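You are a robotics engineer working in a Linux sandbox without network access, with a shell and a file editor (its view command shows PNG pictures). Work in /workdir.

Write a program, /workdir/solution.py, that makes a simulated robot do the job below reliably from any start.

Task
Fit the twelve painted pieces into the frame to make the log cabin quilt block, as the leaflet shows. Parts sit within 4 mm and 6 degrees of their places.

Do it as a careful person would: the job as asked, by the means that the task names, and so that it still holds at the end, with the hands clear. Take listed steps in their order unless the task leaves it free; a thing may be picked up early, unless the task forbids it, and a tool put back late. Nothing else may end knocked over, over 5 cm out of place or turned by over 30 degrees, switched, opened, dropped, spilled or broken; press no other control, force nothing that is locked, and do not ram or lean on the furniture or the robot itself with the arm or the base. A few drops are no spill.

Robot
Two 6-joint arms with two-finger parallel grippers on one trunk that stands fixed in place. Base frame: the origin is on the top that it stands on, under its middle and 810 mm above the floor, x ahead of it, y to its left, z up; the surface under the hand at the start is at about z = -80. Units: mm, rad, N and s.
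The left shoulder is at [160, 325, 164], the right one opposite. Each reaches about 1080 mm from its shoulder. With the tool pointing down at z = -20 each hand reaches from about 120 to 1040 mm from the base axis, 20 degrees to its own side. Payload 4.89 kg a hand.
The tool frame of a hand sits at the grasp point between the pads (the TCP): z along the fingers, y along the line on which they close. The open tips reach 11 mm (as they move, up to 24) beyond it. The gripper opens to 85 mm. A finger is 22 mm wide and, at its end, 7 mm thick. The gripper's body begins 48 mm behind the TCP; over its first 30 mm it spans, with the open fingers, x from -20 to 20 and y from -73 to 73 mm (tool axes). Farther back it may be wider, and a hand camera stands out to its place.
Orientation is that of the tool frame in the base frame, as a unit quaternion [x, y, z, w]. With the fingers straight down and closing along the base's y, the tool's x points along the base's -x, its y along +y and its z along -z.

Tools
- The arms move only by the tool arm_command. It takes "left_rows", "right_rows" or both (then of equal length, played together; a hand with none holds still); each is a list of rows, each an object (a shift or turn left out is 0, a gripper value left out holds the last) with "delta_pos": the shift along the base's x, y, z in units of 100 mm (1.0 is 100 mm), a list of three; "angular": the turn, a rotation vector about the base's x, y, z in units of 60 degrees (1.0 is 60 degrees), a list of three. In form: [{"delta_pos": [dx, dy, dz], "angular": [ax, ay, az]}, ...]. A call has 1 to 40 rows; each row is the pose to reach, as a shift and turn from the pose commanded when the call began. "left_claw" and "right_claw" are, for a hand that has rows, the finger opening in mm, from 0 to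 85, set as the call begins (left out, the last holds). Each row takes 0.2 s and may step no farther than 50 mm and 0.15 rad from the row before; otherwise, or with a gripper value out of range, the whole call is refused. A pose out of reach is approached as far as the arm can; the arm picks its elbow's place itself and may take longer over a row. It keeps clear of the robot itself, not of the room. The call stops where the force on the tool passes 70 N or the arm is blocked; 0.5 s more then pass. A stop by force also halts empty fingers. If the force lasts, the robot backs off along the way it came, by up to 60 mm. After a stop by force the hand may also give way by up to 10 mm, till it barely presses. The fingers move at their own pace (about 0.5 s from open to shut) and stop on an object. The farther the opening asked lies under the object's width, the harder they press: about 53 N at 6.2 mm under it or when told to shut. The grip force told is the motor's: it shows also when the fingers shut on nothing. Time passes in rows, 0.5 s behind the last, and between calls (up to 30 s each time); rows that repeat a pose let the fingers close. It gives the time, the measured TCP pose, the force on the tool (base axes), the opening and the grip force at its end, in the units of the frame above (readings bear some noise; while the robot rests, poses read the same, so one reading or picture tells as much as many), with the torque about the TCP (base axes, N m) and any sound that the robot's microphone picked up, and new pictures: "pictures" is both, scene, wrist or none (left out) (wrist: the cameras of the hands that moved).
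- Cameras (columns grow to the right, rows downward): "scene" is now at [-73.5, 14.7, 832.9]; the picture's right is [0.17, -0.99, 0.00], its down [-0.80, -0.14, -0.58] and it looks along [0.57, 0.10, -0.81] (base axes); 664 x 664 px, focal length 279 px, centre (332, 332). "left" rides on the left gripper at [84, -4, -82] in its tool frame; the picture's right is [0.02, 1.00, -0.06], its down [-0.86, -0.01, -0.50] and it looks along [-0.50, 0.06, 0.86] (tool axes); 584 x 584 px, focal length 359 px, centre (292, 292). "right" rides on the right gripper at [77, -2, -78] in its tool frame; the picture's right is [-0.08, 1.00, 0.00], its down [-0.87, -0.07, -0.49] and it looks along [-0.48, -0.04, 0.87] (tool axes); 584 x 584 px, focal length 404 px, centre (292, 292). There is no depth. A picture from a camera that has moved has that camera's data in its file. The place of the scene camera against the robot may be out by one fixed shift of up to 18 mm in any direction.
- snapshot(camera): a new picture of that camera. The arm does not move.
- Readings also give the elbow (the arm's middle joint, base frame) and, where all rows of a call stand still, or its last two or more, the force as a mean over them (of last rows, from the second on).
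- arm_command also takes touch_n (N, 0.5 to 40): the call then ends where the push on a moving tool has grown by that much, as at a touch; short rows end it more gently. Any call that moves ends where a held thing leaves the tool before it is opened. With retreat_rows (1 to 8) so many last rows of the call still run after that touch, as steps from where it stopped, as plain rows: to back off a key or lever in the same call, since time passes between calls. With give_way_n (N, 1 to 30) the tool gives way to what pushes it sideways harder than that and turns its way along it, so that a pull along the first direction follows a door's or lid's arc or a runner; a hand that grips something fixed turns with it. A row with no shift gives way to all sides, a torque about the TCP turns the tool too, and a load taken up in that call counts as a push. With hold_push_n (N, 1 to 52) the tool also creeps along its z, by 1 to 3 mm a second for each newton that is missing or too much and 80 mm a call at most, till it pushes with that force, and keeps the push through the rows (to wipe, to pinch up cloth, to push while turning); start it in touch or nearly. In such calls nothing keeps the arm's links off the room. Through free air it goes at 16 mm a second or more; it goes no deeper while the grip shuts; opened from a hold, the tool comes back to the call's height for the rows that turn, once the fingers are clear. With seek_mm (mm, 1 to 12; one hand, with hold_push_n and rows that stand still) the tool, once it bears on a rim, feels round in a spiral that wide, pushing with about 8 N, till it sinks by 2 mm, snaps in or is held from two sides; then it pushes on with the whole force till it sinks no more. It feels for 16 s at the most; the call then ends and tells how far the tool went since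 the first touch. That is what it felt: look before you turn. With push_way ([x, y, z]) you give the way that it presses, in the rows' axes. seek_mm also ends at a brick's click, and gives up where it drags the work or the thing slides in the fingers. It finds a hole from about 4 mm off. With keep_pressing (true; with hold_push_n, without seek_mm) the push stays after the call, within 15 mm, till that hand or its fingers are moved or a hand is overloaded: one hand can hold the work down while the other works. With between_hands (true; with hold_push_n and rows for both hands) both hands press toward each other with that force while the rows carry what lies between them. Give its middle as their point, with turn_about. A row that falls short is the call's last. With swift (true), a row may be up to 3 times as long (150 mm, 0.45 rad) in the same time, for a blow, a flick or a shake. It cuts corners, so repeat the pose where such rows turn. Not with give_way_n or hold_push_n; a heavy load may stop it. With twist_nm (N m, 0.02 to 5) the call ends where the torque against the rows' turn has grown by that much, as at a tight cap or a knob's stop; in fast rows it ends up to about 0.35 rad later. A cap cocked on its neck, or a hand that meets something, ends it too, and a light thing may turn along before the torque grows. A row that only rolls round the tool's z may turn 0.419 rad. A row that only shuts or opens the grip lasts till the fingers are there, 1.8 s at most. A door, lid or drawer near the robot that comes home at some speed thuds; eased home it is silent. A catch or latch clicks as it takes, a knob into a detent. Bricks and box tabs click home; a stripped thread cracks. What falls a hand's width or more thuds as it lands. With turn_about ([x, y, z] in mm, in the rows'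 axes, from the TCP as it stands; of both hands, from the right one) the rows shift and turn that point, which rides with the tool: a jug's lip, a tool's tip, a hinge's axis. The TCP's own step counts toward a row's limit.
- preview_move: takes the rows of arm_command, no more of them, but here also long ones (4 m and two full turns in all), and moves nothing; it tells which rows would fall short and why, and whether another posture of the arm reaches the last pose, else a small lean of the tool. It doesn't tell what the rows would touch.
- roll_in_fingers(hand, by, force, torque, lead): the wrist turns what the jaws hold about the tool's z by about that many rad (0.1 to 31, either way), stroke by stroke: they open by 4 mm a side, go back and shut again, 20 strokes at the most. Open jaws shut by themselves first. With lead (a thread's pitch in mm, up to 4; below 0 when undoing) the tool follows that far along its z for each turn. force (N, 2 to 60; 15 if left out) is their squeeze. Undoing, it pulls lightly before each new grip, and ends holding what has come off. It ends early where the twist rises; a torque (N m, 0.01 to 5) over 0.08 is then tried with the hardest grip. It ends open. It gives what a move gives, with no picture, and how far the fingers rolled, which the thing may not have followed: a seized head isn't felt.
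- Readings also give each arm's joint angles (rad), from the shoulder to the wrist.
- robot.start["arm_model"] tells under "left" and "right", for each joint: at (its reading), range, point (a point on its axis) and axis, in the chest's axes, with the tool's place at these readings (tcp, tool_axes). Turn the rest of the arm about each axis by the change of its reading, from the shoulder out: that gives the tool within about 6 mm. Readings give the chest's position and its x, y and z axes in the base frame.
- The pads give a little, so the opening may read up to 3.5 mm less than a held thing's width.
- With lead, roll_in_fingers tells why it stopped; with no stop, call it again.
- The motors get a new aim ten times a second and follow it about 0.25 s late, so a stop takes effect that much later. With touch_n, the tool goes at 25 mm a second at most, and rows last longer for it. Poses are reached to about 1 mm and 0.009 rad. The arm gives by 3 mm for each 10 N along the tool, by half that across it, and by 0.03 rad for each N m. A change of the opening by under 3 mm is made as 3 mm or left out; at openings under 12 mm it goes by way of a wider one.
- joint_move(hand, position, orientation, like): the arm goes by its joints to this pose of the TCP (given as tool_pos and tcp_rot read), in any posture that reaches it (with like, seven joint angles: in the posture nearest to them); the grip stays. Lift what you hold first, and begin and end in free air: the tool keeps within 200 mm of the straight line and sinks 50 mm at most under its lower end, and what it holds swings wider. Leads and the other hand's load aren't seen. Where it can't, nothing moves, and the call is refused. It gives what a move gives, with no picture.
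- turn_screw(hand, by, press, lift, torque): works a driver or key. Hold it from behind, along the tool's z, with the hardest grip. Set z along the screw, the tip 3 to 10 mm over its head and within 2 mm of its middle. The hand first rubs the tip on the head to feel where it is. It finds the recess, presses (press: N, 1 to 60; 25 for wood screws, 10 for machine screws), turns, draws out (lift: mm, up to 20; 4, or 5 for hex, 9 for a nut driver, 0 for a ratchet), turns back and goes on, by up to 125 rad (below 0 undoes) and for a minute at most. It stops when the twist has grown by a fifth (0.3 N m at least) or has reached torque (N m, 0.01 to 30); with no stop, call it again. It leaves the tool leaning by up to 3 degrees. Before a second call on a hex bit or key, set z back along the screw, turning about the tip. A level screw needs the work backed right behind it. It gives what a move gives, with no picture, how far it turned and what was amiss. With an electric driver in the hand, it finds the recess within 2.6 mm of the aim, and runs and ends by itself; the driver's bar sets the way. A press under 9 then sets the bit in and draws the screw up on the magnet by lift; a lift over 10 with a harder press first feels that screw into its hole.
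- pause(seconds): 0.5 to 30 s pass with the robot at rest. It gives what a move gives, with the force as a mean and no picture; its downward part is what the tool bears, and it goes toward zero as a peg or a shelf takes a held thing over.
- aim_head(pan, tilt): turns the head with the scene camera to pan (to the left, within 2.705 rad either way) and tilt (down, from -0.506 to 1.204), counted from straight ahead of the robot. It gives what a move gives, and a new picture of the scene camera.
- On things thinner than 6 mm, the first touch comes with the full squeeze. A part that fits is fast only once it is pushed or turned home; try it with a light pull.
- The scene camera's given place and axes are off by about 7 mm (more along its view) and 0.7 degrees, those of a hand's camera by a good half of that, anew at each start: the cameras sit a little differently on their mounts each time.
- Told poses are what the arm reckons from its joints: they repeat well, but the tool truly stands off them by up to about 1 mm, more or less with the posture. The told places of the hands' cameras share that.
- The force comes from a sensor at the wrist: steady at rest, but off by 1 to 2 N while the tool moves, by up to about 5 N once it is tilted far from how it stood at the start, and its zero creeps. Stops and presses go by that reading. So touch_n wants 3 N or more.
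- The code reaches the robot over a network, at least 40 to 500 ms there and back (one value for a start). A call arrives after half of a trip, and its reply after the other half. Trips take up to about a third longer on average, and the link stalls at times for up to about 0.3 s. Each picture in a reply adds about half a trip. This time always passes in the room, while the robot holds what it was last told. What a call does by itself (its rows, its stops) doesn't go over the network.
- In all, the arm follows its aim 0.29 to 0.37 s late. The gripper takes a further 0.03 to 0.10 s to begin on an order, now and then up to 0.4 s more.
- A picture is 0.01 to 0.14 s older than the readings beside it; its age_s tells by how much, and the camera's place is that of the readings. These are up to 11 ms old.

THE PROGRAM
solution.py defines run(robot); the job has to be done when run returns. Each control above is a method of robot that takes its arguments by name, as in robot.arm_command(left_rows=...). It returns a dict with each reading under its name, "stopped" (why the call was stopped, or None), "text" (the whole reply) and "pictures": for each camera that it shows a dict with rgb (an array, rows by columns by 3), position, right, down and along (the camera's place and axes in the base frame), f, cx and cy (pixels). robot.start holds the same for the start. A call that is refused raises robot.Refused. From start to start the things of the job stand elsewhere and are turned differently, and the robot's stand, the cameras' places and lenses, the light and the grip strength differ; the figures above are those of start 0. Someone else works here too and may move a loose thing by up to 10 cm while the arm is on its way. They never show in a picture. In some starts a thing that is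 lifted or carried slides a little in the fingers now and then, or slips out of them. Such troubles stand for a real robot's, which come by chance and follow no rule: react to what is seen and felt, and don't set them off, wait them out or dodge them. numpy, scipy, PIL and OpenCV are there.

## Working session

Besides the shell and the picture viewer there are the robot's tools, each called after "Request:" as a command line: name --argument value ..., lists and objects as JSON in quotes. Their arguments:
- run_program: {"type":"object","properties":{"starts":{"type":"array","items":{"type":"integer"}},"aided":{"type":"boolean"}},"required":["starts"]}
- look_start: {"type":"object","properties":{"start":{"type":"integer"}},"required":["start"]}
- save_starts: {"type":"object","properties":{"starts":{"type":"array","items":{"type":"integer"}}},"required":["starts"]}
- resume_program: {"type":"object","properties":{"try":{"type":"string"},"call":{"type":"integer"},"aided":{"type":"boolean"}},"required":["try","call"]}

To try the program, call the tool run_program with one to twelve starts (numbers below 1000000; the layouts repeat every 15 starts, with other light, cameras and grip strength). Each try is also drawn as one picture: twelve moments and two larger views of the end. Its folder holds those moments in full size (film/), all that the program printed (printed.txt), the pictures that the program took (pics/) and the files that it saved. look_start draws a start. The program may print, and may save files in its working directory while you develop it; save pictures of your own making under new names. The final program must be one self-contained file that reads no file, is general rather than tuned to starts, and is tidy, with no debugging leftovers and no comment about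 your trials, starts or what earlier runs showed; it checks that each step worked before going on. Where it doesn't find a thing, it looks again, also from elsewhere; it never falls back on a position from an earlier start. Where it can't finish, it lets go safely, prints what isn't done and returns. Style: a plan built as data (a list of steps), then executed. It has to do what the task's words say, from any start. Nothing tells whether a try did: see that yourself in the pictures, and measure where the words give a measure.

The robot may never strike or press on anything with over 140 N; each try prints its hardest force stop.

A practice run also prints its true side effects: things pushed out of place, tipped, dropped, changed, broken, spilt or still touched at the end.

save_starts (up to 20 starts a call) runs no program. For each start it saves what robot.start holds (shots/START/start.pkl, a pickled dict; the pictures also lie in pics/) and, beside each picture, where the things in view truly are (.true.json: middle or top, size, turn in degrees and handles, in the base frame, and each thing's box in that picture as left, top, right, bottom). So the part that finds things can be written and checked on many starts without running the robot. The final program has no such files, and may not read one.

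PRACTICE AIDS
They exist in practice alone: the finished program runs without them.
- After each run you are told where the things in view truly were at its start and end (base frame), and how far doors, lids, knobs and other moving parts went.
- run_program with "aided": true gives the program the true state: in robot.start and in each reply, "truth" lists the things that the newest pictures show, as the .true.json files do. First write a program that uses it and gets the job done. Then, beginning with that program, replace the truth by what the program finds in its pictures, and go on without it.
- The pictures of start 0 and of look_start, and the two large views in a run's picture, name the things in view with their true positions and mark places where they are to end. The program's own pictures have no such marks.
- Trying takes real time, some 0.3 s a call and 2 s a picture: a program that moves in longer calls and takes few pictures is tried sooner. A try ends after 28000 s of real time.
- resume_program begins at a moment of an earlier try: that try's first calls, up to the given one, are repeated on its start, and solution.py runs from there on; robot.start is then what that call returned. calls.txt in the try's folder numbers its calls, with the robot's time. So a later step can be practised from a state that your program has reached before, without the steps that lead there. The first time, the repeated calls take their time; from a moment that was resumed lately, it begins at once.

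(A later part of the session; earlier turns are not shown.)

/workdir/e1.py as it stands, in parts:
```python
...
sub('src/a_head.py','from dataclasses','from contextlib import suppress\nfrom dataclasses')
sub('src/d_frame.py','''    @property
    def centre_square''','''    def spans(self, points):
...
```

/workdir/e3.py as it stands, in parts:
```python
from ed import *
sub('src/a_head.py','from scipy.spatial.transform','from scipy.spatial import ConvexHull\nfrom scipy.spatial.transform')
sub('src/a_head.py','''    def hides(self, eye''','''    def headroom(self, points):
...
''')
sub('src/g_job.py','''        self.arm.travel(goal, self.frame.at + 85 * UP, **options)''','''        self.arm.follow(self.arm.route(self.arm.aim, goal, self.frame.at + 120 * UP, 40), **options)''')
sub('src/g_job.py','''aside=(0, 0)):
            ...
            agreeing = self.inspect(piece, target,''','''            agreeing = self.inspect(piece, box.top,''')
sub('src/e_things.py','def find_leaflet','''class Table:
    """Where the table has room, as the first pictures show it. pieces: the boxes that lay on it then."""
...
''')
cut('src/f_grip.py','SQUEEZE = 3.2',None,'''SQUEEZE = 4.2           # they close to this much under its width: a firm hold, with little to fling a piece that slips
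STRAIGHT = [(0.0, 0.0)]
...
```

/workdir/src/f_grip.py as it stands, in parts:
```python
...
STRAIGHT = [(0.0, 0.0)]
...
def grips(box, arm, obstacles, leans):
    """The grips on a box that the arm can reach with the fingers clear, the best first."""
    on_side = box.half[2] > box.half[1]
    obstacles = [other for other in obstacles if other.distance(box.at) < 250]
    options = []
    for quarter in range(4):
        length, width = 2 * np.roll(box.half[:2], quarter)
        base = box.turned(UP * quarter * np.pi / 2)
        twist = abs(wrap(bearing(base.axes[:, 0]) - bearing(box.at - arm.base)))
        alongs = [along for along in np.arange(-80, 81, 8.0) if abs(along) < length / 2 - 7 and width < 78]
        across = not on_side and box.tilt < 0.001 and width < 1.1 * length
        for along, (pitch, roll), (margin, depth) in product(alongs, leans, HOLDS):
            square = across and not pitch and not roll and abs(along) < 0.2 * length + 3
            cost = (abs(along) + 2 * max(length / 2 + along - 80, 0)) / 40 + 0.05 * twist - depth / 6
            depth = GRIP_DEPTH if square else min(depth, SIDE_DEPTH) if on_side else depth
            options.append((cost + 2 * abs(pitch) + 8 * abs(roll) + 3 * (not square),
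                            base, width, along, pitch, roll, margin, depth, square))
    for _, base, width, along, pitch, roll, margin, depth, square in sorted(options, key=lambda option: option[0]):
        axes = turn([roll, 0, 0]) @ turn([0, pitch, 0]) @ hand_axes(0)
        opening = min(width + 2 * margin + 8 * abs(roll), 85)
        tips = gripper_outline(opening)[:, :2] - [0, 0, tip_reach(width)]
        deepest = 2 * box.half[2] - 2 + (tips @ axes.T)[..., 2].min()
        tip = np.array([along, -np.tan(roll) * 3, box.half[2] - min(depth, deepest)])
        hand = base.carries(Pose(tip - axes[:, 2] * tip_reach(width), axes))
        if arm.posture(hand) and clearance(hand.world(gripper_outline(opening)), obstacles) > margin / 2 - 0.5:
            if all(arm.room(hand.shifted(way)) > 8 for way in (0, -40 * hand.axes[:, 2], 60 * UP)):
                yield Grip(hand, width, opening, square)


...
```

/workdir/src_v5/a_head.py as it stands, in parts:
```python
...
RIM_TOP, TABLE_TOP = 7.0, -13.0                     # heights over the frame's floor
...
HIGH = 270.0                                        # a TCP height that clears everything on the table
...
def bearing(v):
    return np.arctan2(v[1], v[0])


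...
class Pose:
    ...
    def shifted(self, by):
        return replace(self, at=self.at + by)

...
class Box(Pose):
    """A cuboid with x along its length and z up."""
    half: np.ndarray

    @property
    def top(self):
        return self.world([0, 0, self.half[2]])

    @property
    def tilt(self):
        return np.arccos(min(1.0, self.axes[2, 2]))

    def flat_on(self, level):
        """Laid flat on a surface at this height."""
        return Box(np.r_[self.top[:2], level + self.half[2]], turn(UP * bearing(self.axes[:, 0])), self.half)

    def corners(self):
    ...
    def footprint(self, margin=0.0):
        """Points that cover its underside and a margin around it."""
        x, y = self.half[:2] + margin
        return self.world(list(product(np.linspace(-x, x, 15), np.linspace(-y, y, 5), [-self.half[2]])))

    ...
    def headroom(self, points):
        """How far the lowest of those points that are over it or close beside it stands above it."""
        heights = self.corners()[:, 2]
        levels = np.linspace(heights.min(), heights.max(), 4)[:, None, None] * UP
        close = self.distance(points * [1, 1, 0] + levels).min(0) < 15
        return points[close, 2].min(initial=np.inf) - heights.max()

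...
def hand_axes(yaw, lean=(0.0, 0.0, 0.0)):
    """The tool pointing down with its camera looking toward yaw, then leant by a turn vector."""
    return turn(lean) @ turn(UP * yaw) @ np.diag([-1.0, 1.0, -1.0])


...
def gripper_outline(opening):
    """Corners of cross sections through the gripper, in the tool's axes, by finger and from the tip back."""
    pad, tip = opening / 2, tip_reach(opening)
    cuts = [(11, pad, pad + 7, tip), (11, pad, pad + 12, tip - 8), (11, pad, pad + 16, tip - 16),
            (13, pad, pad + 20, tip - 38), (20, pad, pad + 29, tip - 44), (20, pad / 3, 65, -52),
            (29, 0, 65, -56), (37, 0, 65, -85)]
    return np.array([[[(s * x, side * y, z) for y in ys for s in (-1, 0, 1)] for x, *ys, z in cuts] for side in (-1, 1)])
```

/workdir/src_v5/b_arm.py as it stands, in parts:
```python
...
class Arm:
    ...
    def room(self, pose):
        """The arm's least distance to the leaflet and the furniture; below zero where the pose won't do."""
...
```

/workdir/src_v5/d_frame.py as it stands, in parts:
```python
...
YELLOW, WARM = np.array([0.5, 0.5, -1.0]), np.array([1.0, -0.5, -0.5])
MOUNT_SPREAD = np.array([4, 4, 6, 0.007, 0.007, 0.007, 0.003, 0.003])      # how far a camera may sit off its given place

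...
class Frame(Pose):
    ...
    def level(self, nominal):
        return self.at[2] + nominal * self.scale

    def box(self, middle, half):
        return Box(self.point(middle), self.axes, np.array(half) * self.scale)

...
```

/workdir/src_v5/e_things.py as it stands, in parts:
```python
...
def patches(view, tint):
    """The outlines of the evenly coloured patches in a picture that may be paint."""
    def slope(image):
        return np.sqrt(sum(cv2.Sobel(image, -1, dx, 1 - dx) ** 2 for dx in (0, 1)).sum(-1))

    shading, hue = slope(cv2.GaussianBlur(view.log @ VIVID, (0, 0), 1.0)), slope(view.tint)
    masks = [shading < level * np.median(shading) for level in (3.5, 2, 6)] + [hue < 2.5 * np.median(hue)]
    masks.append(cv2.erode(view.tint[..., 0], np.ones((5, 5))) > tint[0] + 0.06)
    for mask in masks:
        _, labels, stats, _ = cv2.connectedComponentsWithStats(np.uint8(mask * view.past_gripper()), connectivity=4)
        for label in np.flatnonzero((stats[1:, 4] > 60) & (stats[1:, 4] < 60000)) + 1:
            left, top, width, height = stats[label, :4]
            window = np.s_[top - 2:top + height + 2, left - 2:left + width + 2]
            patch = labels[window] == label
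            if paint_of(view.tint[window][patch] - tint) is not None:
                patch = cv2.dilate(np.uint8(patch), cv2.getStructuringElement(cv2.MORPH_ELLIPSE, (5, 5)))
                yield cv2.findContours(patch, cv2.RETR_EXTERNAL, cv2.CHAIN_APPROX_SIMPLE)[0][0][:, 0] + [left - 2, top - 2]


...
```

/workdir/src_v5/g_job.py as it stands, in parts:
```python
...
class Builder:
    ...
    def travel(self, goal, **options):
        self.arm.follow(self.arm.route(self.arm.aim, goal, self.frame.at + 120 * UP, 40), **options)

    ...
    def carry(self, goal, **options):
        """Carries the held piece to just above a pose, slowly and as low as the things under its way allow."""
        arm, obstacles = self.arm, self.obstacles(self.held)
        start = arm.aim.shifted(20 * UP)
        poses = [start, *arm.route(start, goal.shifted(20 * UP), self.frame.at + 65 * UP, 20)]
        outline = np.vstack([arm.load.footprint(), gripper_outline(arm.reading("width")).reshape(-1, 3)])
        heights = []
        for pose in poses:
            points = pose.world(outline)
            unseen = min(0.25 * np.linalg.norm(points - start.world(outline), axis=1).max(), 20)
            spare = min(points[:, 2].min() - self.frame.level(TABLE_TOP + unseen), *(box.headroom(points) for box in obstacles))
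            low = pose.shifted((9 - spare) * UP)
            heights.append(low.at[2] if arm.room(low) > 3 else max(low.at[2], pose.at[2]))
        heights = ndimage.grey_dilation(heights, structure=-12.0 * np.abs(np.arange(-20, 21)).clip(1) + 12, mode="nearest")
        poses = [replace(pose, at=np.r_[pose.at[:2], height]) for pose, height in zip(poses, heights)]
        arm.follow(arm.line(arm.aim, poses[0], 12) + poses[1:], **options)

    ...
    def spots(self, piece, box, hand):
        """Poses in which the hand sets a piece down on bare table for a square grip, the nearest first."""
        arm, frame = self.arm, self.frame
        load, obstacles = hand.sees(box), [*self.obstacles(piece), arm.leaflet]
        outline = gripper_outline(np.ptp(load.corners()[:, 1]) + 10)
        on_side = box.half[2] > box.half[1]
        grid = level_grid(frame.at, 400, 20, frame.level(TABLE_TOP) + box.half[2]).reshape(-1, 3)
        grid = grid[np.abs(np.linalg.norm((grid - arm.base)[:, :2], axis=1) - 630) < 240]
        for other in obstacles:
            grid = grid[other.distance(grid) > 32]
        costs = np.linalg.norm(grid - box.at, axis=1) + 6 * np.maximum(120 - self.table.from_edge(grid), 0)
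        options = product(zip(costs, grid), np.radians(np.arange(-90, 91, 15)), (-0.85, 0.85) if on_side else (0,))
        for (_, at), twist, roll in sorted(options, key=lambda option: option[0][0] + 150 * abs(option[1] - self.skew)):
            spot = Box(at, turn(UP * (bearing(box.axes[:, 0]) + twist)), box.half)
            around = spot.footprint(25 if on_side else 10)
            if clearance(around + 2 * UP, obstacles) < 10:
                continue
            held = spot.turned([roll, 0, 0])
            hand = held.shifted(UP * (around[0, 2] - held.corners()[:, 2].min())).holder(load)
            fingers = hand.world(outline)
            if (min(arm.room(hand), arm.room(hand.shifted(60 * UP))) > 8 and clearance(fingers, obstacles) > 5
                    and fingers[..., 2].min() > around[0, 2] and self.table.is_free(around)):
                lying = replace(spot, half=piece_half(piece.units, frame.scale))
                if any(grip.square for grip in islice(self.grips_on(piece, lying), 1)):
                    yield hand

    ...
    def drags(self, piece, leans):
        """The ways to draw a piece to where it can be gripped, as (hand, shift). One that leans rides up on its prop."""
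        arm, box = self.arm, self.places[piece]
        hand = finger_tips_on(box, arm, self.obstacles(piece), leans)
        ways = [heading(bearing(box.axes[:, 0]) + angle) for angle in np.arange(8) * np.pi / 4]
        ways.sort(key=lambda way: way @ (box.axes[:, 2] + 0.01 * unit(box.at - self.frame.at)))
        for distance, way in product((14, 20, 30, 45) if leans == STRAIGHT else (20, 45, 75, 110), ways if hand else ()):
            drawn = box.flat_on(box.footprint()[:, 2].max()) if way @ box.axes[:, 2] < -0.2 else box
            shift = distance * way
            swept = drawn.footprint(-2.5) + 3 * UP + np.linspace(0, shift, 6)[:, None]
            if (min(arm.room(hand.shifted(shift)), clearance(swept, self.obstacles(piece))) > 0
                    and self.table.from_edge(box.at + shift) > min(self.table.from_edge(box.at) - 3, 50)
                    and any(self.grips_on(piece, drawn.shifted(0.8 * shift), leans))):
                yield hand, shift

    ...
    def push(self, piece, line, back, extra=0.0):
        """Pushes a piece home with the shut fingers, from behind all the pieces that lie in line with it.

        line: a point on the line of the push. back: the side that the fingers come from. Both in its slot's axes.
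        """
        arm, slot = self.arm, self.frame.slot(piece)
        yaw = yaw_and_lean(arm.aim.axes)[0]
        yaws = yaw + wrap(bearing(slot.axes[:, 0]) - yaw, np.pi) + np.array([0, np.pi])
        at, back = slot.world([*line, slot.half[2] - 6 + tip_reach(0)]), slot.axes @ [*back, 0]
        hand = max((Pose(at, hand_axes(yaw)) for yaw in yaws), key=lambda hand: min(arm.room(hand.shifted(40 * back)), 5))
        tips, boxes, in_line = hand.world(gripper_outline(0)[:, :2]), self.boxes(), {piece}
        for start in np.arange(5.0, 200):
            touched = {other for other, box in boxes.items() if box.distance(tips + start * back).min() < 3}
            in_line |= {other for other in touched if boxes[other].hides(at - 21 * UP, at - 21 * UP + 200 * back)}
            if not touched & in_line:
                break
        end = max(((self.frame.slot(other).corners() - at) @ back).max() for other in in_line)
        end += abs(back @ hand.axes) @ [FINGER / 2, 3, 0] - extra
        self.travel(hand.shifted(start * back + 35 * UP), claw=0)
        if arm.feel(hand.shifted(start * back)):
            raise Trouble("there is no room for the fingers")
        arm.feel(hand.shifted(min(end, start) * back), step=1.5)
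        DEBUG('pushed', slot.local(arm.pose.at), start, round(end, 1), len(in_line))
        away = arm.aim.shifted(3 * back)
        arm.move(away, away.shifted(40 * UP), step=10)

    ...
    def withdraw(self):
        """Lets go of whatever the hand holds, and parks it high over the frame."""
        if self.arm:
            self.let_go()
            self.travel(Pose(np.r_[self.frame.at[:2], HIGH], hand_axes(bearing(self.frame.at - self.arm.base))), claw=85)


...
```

```bash
cd /workdir && cat ed.py; cp -r src src_v6; grep -n 'half\[2\] >\|half\[1\] <\|half\[1\] >\|half\[2\] <' src/*.py
cat > tidy1.py <<'EOF'
def rep(f, a, b):
    s = open(f).read()
    assert s.count(a) == 1, (f, a, s.count(a))
    open(f, 'w').write(s.replace(a, b))
rep('src/a_head.py', '''    return np.array([[[(s * x, side * y, z) for y in ys for s in (-1, 0, 1)] for x, *ys, z in cuts] for side in (-1, 1)])''',
'''    return np.array([[[(s * x, side * y, z) for y in ys for s in (-1, 0, 1)] for x, *ys, z in cuts]
                     for side in (-1, 1)])''')
rep('src/a_head.py', '''    def flat_on(self, level):''', '''    @property
    def on_side(self):
        return self.half[2] > self.half[1]

    def flat_on(self, level):''')
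rep('src/d_frame.py', '0.003, 0.003])      # how far', '0.003, 0.003])    # how far')
rep('src/e_things.py', '''                yield cv2.findContours(patch, cv2.RETR_EXTERNAL, cv2.CHAIN_APPROX_SIMPLE)[0][0][:, 0] + [left - 2, top - 2]''',
'''                outlines, _ = cv2.findContours(patch, cv2.RETR_EXTERNAL, cv2.CHAIN_APPROX_SIMPLE)
                yield outlines[0][:, 0] + [left - 2, top - 2]''')
rep('src/f_grip.py', '''    on_side = box.half[2] > box.half[1]
''', '')
rep('src/f_grip.py', 'across = not on_side', 'across = not box.on_side')
rep('src/f_grip.py', 'SIDE_DEPTH) if on_side', 'SIDE_DEPTH) if box.on_side')
g = 'src/g_job.py'
rep(g, '''        on_side = box.half[2] > box.half[1]
''', '')
rep(g, '''        options = product(zip(costs, grid), np.radians(np.arange(-90, 91, 15)), (-0.85, 0.85) if on_side else (0,))''',
'''        options = product(zip(costs, grid), np.radians(np.arange(-90, 91, 15)), (-0.85, 0.85) if box.on_side else (0,))''')
rep(g, 'footprint(25 if on_side else 10)', 'footprint(25 if box.on_side else 10)')
rep(g, '''            spare = min(points[:, 2].min() - self.frame.level(TABLE_TOP + unseen), *(box.headroom(points) for box in obstacles))
''', '''            spare = min(points[:, 2].min() - self.frame.level(TABLE_TOP + unseen),
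                        *(box.headroom(points) for box in obstacles))
''')
rep(g, '''        heights = ndimage.grey_dilation(heights, structure=-12.0 * np.abs(np.arange(-20, 21)).clip(1) + 12, mode="nearest")
''', '''        ramp = 12.0 * (1 - np.abs(np.arange(-20, 21)).clip(1))
        heights = ndimage.grey_dilation(heights, structure=ramp, mode="nearest")
''')
rep(g, '''"""The ways to draw a piece to where it can be gripped, as (hand, shift). One that leans rides up on its prop."""''',
'''"""Ways to draw a piece to where it can be gripped, as (hand, shift). One that leans rides up on its prop."""''')
rep(g, '''        for distance, way in product((14, 20, 30, 45) if leans == STRAIGHT else (20, 45, 75, 110), ways if hand else ()):
''', '''        distances = (14, 20, 30, 45) if leans == STRAIGHT else (20, 45, 75, 110)
        for distance, way in product(distances, ways if hand else ()):
''')
rep(g, '''        hand = max((Pose(at, hand_axes(yaw)) for yaw in yaws), key=lambda hand: min(arm.room(hand.shifted(40 * back)), 5))
''', '''        hands = [Pose(at, hand_axes(yaw)) for yaw in yaws]
        hand = max(hands, key=lambda hand: min(arm.room(hand.shifted(40 * back)), 5))
''')
rep(g, '''            self.travel(Pose(np.r_[self.frame.at[:2], HIGH], hand_axes(bearing(self.frame.at - self.arm.base))), claw=85)
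''', '''            outward = bearing(self.frame.at - self.arm.base)
            self.travel(Pose(np.r_[self.frame.at[:2], HIGH], hand_axes(outward)), claw=85)
''')
EOF
python3 tidy1.py && grep -n 'half\[2\] >\|half\[1\] <' src/*.py; awk 'length>120{print FILENAME":"FNR": "length}' src/*.py
```

```text
def sub(f,a,b):
    f='/workdir/'+f; s=open(f).read(); assert s.count(a)==1,(f,a,s.count(a)); open(f,'w').write(s.replace(a,b))
def cut(f,a,b,new):
    """replace from a up to (not including) b; b None = to the end"""
    f='/workdir/'+f; s=open(f).read(); assert s.count(a)==1,(f,a,s.count(a)); i=s.index(a); j=len(s) if b is None else s.index(b,i+1); open(f,'w').write(s[:i]+new+s[j:])
src/e_things.py:203:            on_table = box.at[2] - box.half[2] < frame.level(TABLE_TOP + 1)
src/e_things.py:328:    level = box.half[2] < box.half[1] and abs(up) < 1 and box.tilt < 0.01
src/e_things.py:336:    return box.half[2] < box.half[1] and low and (np.abs(shift) < [10, 11, 6]).all() and angle < 0.35
src/f_grip.py:25:    on_side = box.half[2] > box.half[1]
src/g_job.py:250:        on_side = box.half[2] > box.half[1]
src/a_head.py:142:        return self.half[2] > self.half[1]
src/g_job.py:300: 121
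src/g_job.py:376: 149
src/g_job.py:421: 160
```

```bash
cd /workdir && cat src/c_view.py src/d_frame.py
```

```text
# ---------------------------------------------------------------- pictures and edges

TINT = np.float32([[-0.35, 0, 0.35], [-0.5, 1, -0.5]]).T                    # from log colour to blueness and greenness
VIVID = np.float32([[0.58, 0.58, 0.58], [-1.6, 0, 1.6], [-1.2, 2.4, -1.2]]).T     # stresses hue, which has less grain


def sample(image, pixels):
    """An image's values at pixel positions of any shape."""
    flat = pixels.reshape(-1, 2).astype(np.float32)
    rows = np.pad(flat, ((0, 1024 - len(flat) % 1024), (0, 0))).reshape(-1, 1024, 2)
    values = cv2.remap(image, rows, None, cv2.INTER_LINEAR, borderMode=cv2.BORDER_REPLICATE)
    return values.reshape(-1, *image.shape[2:])[:len(flat)].reshape(pixels.shape[:-1] + image.shape[2:])


class View:
    """A picture, with the place that it was taken from."""

    def __init__(self, shot, mount=np.zeros(8), tool=None, opening=0.0):
        self.mount, self.tool, self.opening = mount, tool, opening
        self.mask = self.masked_for = None
        self.given = Pose(np.array(shot["position"]), np.stack([shot["right"], shot["down"], shot["along"]], 1))
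        self.focal, self.centre = shot["f"], np.array([shot["cx"], shot["cy"]]) - 0.5
        rgb = cv2.GaussianBlur(shot["rgb"].astype(np.float32), (0, 0), 0.7)
        self.rgb = rgb * np.float32(100 / np.percentile(rgb, 75))
        self.log = np.log(self.rgb + 8)
        self.tint = np.log(cv2.GaussianBlur(self.rgb, (0, 0), 1.2) + 4) @ TINT
        self.vivid = self.rgb @ VIVID
        self.grain = np.median(np.linalg.norm(np.diff(cv2.blur(self.vivid, (1, 5)), axis=1), axis=-1))

    def camera(self, mount=None):
        mount = self.mount if mount is None else mount
        camera = self.given.carries(Pose(mount[:3], turn(mount[3:6])))
        if self.tool is None:
            return camera
        return Pose(self.tool.at, turn([*mount[6:], 0])).carries(camera.shifted(-self.tool.at))

    def project(self, points, mount=None):
        local = self.camera(mount).local(points)
        return local[..., :2] / np.maximum(local[..., 2:], 1.0) * self.focal + self.centre

    def on_level(self, pixels, z):
        """The points at height z that show at these pixels."""
        camera, flat = self.camera(), (pixels - self.centre) / self.focal
        rays = np.concatenate([flat, np.ones_like(flat[..., :1])], -1) @ camera.axes.T
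        return camera.at + rays * (z - camera.at[2]) / np.minimum(rays[..., 2:], -1e-3)

    def past_gripper(self):
        """A mask of the pixels that the gripper doesn't hide."""
        mask = np.ones(self.rgb.shape[:2], np.float32)
        if self.tool is not None:
            for cuts in gripper_outline(self.opening):
                for corners in np.concatenate([cuts[:-1], cuts[1:]], axis=1):
                    pixels = self.project(self.tool.world(corners))
                    cv2.fillConvexPoly(mask, cv2.convexHull(pixels.round().astype(np.int32)), 0.0)
        return cv2.erode(mask, np.ones((7, 7)), borderValue=0)

    def shows(self, points, others=()):
        """Which of the points are in the picture, and hidden by neither the gripper nor these boxes."""
        if self.masked_for != tuple(self.mount):
            self.mask, self.masked_for = self.past_gripper(), tuple(self.mount)
        shown, eye = sample(self.mask, self.project(points)) > 0.99, self.camera().at
        for other in others:
            shown &= ~replace(other, half=other.half - 0.8).hides(eye, points)
        return shown

    def looks_down_on(self, point):
        return unit(self.camera().at - point)[2] > 0.57

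    def colour(self, points):
        """The logarithms of red, green and blue at these points."""
        return sample(self.log, self.project(points))

    def across(self, points, tangents):
        """The pixels of points on edges that have their face on the left, and their outward normals."""
        pixels = self.project(points)
        return pixels, unit(self.project(points + tangents) - pixels)[..., ::-1] * [-1, 1]

    def contrast(self, points, tangents, width=1.2):
        """The step in colour across edges at these points."""
        pixels, normals = self.across(points, tangents)
        return sample(self.log, pixels + width * normals) - sample(self.log, pixels - width * normals)

    def find_edges(self, points, tangents, reach, others):
        """The strongest edge within so many pixels of each point: its pixel, its normal and whether there is one.

        Where another box abuts, the far side of a dark seam is that box's edge and doesn't count.
        """
        pixels, normals = self.across(points, tangents)
        offsets = np.arange(-reach - 1, reach + 1.01, 0.5)
        grid = pixels[:, None] + offsets[:, None] * normals[:, None]
        along = (normals[:, ::-1] * [1, -1])[:, None]
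        profile = np.mean([sample(self.vivid, grid + s * along) for s in (-2, -1, 0, 1, 2)], 0)
        slope = np.linalg.norm(profile[:, 2:] - profile[:, :-2], axis=-1)
        peaks = (slope[:, 1:-1] >= slope[:, :-2]) & (slope[:, 1:-1] > slope[:, 2:])
        strength = slope[:, 1:-1] * (peaks & (slope[:, 1:-1] > 2.5 * self.grain))
        darkens = profile[:, 3:-1, 0] < profile[:, 1:-3, 0]
        seam = ndimage.maximum_filter1d(strength * darkens, 7, mode="constant", origin=3)
        abuts = np.any([other.distance(points[:, None]) < 5 for other in others], axis=0)
        own = darkens | (seam < 0.15 * strength) | ~abuts
        merit = strength * own * np.exp(-0.7 * (offsets[2:-2] / reach) ** 2)
        rows, best = np.arange(len(points)), merit.argmax(1) + 1
        before, peak, after = (slope[rows, best + i] for i in (-1, 0, 1))
        offset = offsets[best + 1] + 0.25 * (before - after) / np.minimum(before - 2 * peak + after, -1e-6)
        return pixels + offset[:, None] * normals, normals, merit.max(1) > 0


def solve(misses, guess, centre, spread, scale):
    """Robust least squares of misses in pixels, with a Gaussian prior on the unknowns."""
    x = np.array(guess, float)
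    for _ in range(3):
        miss = misses(x)
        slopes = np.stack([(misses(x + step) - miss) / 1e-3 for step in np.diag(spread * 1e-3)], 1)
        weighted = slopes.T / (1 + (miss / scale) ** 2) ** 2 / (1 + scale) ** 2
        x -= spread * np.linalg.solve(weighted @ slopes + np.eye(len(x)), weighted @ miss + (x - centre) / spread)
    return x


def fit_edges(views, edges, pixels_of, guess, spread, reaches, others=(), centre=None):
    """Draws a model onto the edges in the pictures.

    edges(x, view) gives the model's visible edge points: as keys, as points and their tangents.
    pixels_of(x, view, keys) tells where they show. Returns the unknowns and the share of points on an edge.
    """
    x, spread = np.array(guess, float), np.array(spread, float)
    centre = x.copy() if centre is None else centre
    for reach in reaches:
        found, count = [], 0
        for view in views:
            keys, points, tangents = edges(x, view)
            if len(keys):
                pixels, normals, good = view.find_edges(points, tangents, reach, others)
                found.append((view, keys[good], pixels[good], normals[good]))
                count += len(keys)
        if not found:
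            return x, 0.0

        def misses(trial):
            return np.concatenate([((pixels_of(trial, v, k) - p) * n).sum(1) for v, k, p, n in found])

        x = solve(misses, x, centre, spread, reach / 2)
    return x, (np.abs(misses(x)) < 1.0).sum() / count


def level_grid(centre, reach, step, z):
    offsets = np.arange(-reach, reach + step / 2, step)
    x, y = np.meshgrid(centre[0] + offsets, centre[1] + offsets, indexing="ij")
    return np.stack([x, y, np.full_like(x, z)], -1)


def ring(image, radius, count=16):
    """For each pixel, the image's values on a circle around it."""
    return np.stack([ndimage.shift(image, np.round(radius * heading(a)[:2]), order=0, mode="nearest")
                     for a in np.arange(count) * 2 * np.pi / count])


def peaks_of(score, grid, least, apart, count):
    score, found = score.copy(), []
    while len(found) < count and score.max() > least:
        found.append(grid[np.unravel_index(score.argmax(), score.shape)])
        score[np.linalg.norm(grid - found[-1], axis=-1) < apart] = least
    return found
# ---------------------------------------------------------------- the frame

YELLOW, WARM = np.array([0.5, 0.5, -1.0]), np.array([1.0, -0.5, -0.5])
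MOUNT_SPREAD = np.array([4, 4, 6, 0.007, 0.007, 0.007, 0.003, 0.003])    # how far a camera may sit off its given place


def piece_half(units, scale=1.0, on_side=False):
    half = np.array([UNIT * units - PLAY, UNIT - PLAY, THICK]) * scale / 2
    return half[[0, 2, 1]] if on_side else half


@dataclass(frozen=True)
class Frame(Pose):
    """The middle of the frame's floor, with y toward the hanger."""
    scale: float

    def point(self, nominal):
        return self.world(np.asarray(nominal, float) * self.scale)

    def level(self, nominal):
        return self.at[2] + nominal * self.scale

    def box(self, middle, half):
        return Box(self.point(middle), self.axes, np.array(half) * self.scale)

    def spans(self, points):
        """Whether any of the points lies over the frame."""
        return np.abs(self.local(points)[..., :2]).max(-1).min() < RIM_OUT * self.scale

    @property
    def centre_square(self):
        return self.box([0, 0, THICK / 2], piece_half(1))

    def slot(self, piece):
        """The piece in its place, with y pointing away from the centre."""
        box = self.box([*np.multiply(piece.slot, UNIT), THICK / 2], piece_half(piece.units))
        return box.turned(UP * (bearing(piece.side) - np.pi / 2))

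    def solids(self):
        """The centre square, the four sides of the rim, the jig and the hanger."""
        def slab(x, y, half_x, half_y, top):
            return self.box([x, y, (top + TABLE_TOP) / 2], [half_x, half_y, (top - TABLE_TOP) / 2])

        middle, half = (RIM_OUT + RIM_IN) / 2, (RIM_OUT - RIM_IN) / 2
        rim = [slab(x * middle, y * middle, half if x else RIM_OUT, half if y else RIM_OUT, RIM_TOP)
               for x, y in SIDES]
        return [self.centre_square, *rim, slab(0, 0, JIG_OUT, JIG_OUT, 0), slab(0, JIG_OUT, 14, 13, -4)]


def frame_edges():
    """Points and tangents on the top edges of the rim and of the centre square."""
    points, tangents = [], []
    for half, z, count in ((RIM_OUT, RIM_TOP, 24), (RIM_IN, RIM_TOP, 24),
                           ((UNIT - PLAY) / 2 - BEVEL, THICK - BEVEL, 8)):
        for angle in np.arange(4) * np.pi / 2:
            along = heading(angle + np.pi / 2)
            points += [half * (heading(angle) + t * along) + z * UP for t in np.linspace(-0.8, 0.8, count)]
            tangents += [-along if half == RIM_IN else along] * count
    return np.array(points), np.array(tangents)


def likely_frames(view):
    """Places in a scene picture that look like a wooden square with a yellow dot, the best first."""
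    step = 8.0
    grid = level_grid([700, 0], 1000, step, ROUGH_TOP - 15)
    colour = view.colour(grid)
    warm, bright = colour @ WARM, colour @ [0.5, 0.5, -0.7]
    inside = np.concatenate([ring(warm, 40 / step), ring(warm, 80 / step)])
    square = np.percentile(inside, 20, axis=0) - np.percentile(ring(warm, 175 / step), 70, axis=0)
    dot = bright - np.percentile(ring(bright, 45 / step), 85, axis=0)
    ahead = view.shows(grid) & (grid[..., 0] > 250) & (grid[..., 0] < 1150)
    return peaks_of(np.minimum(square, dot) * ahead, grid, 0.08, 200, 3)


def find_centre_square(view, near, reach):
    """Where a hand camera shows a yellow square with a blue drop, the best first."""
    grid = level_grid(near, reach, 1.0, near[2])
    yellow = ndimage.gaussian_filter(view.colour(grid) @ YELLOW, 1.0)
    around = np.percentile(ring(yellow, 8.5), 25, axis=0)
    score = np.minimum(around - yellow, 2 * (around - np.median(ring(yellow, 30), axis=0)))
    return peaks_of(score * view.shows(grid), grid, 0.25, 30, 3)


def find_frame(view, near):
    """The frame as one picture shows it, up to quarter turns; None if it isn't there."""
    points, tangents = frame_edges()
    best, merit = None, 0.55
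    for top in find_centre_square(view, near, 300):
        for yaw, scale in product(np.radians(np.arange(0, 90, 1.0)), np.arange(0.84, 1.17, 0.015)):
            frame = Frame(top - THICK * scale * UP, turn(yaw * UP), scale)
            steps = np.linalg.norm(view.contrast(frame.point(points), tangents @ frame.axes.T, 2.5), axis=-1)
            score = np.minimum(steps / 0.4, 1).mean()
            if score > merit:
                best, merit = frame, score
    return best


def frame_from(x):
    return Frame(x[:3], turn(x[3] * UP), x[4])


def align_camera(frame, views, tops, mount):
    """A first estimate of the camera's mount, from the centre square as seen with the hand turned several ways."""
    pixels = [view.project(top) for view, top in zip(views, tops)]

    def misses(x):
        return 3 * np.concatenate([view.project(x[:3], x[3:]) - p for view, p in zip(views, pixels)])

    guess = np.r_[frame.centre_square.top, mount]
    x = solve(misses, guess, guess, np.r_[50, 50, 8, MOUNT_SPREAD] * 50, 50)
    mount[:] = x[3:]
    return frame.shifted(x[:3] - guess[:3])


def fit_frame(frame, views, mount, reaches, top=None):
    """Fits the frame and the camera's mount to the pictures. top: the centre square's height, once felt."""
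    points, tangents = frame_edges()
    points = points - THICK * UP

    def edges(x, view):
        trial = frame_from(x)
        shown = view.shows(trial.point(points))
        return points[shown], trial.point(points[shown]), tangents[shown] @ trial.axes.T

    def pixels_of(x, view, keys):
        return view.project(frame_from(x).point(keys), x[5:])

    x = np.r_[frame.centre_square.top, bearing(frame.axes[:, 0]), frame.scale, mount]
    centre = np.r_[x[:2], ROUGH_TOP if top is None else top, x[3], 1.0, np.zeros(8)]
    spread = np.r_[50, 50, 10 if top is None else 0.02, 0.3, 0.1, MOUNT_SPREAD]
    for reach in reaches:
        x, share = fit_edges(views, edges, pixels_of, x, spread, [reach], centre=centre)
        mount[:] = x[5:]
    return frame_from(x).shifted(-THICK * x[4] * UP), share


def follow_frame(frame, views, others):
    """The frame as it shows from close by, past the boxes that hide parts of it."""
    points, tangents = frame_edges()

    def moved(x):
        return frame.shifted(x[:3]).turned(x[3] * UP)

    def edges(x, view):
        trial = moved(x)
        shown = view.shows(trial.point(points), others)
        return points[shown], trial.point(points[shown]), tangents[shown] @ trial.axes.T

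    x, share = fit_edges(views, edges, lambda x, view, keys: view.project(moved(x).point(keys)),
                         np.zeros(4), [1.5, 1.5, 0.03, 0.01], [6, 4, 3, 2], others)
    if share < 0.5:
        raise Trouble("the frame isn't where it was")
    return moved(x)


def face_hanger(frame, views):
    """The frame with its y axis toward the hanger, a brass tab with a hole."""
    tab = np.array([[x, y, -5] for x in (-10, 10) for y in (116, 120, 124)], float)
    hole, beside = tab * [0.1, 0, 1] + [0, 116, 0], tab * [2, 1, 1]
    turned = [frame.turned(UP * quarter * np.pi / 2) for quarter in range(4)]
    scores = []
    for trial in turned:
        signs = [0.0]
        for view in views:
            if view.shows(trial.point(beside)).all():
                brass, dark, table = (view.colour(trial.point(points)) for points in (tab, hole, beside))
                signs.append(min(np.median((brass - table) @ YELLOW), np.median((brass - dark)[:, 0])))
        scores.append(np.median(signs))
    second, best = np.argsort(scores)[-2:]
    if scores[best] < max(0.12, 2 * scores[second]):
        raise Trouble("the hanger doesn't show")
    return turned[best]
```

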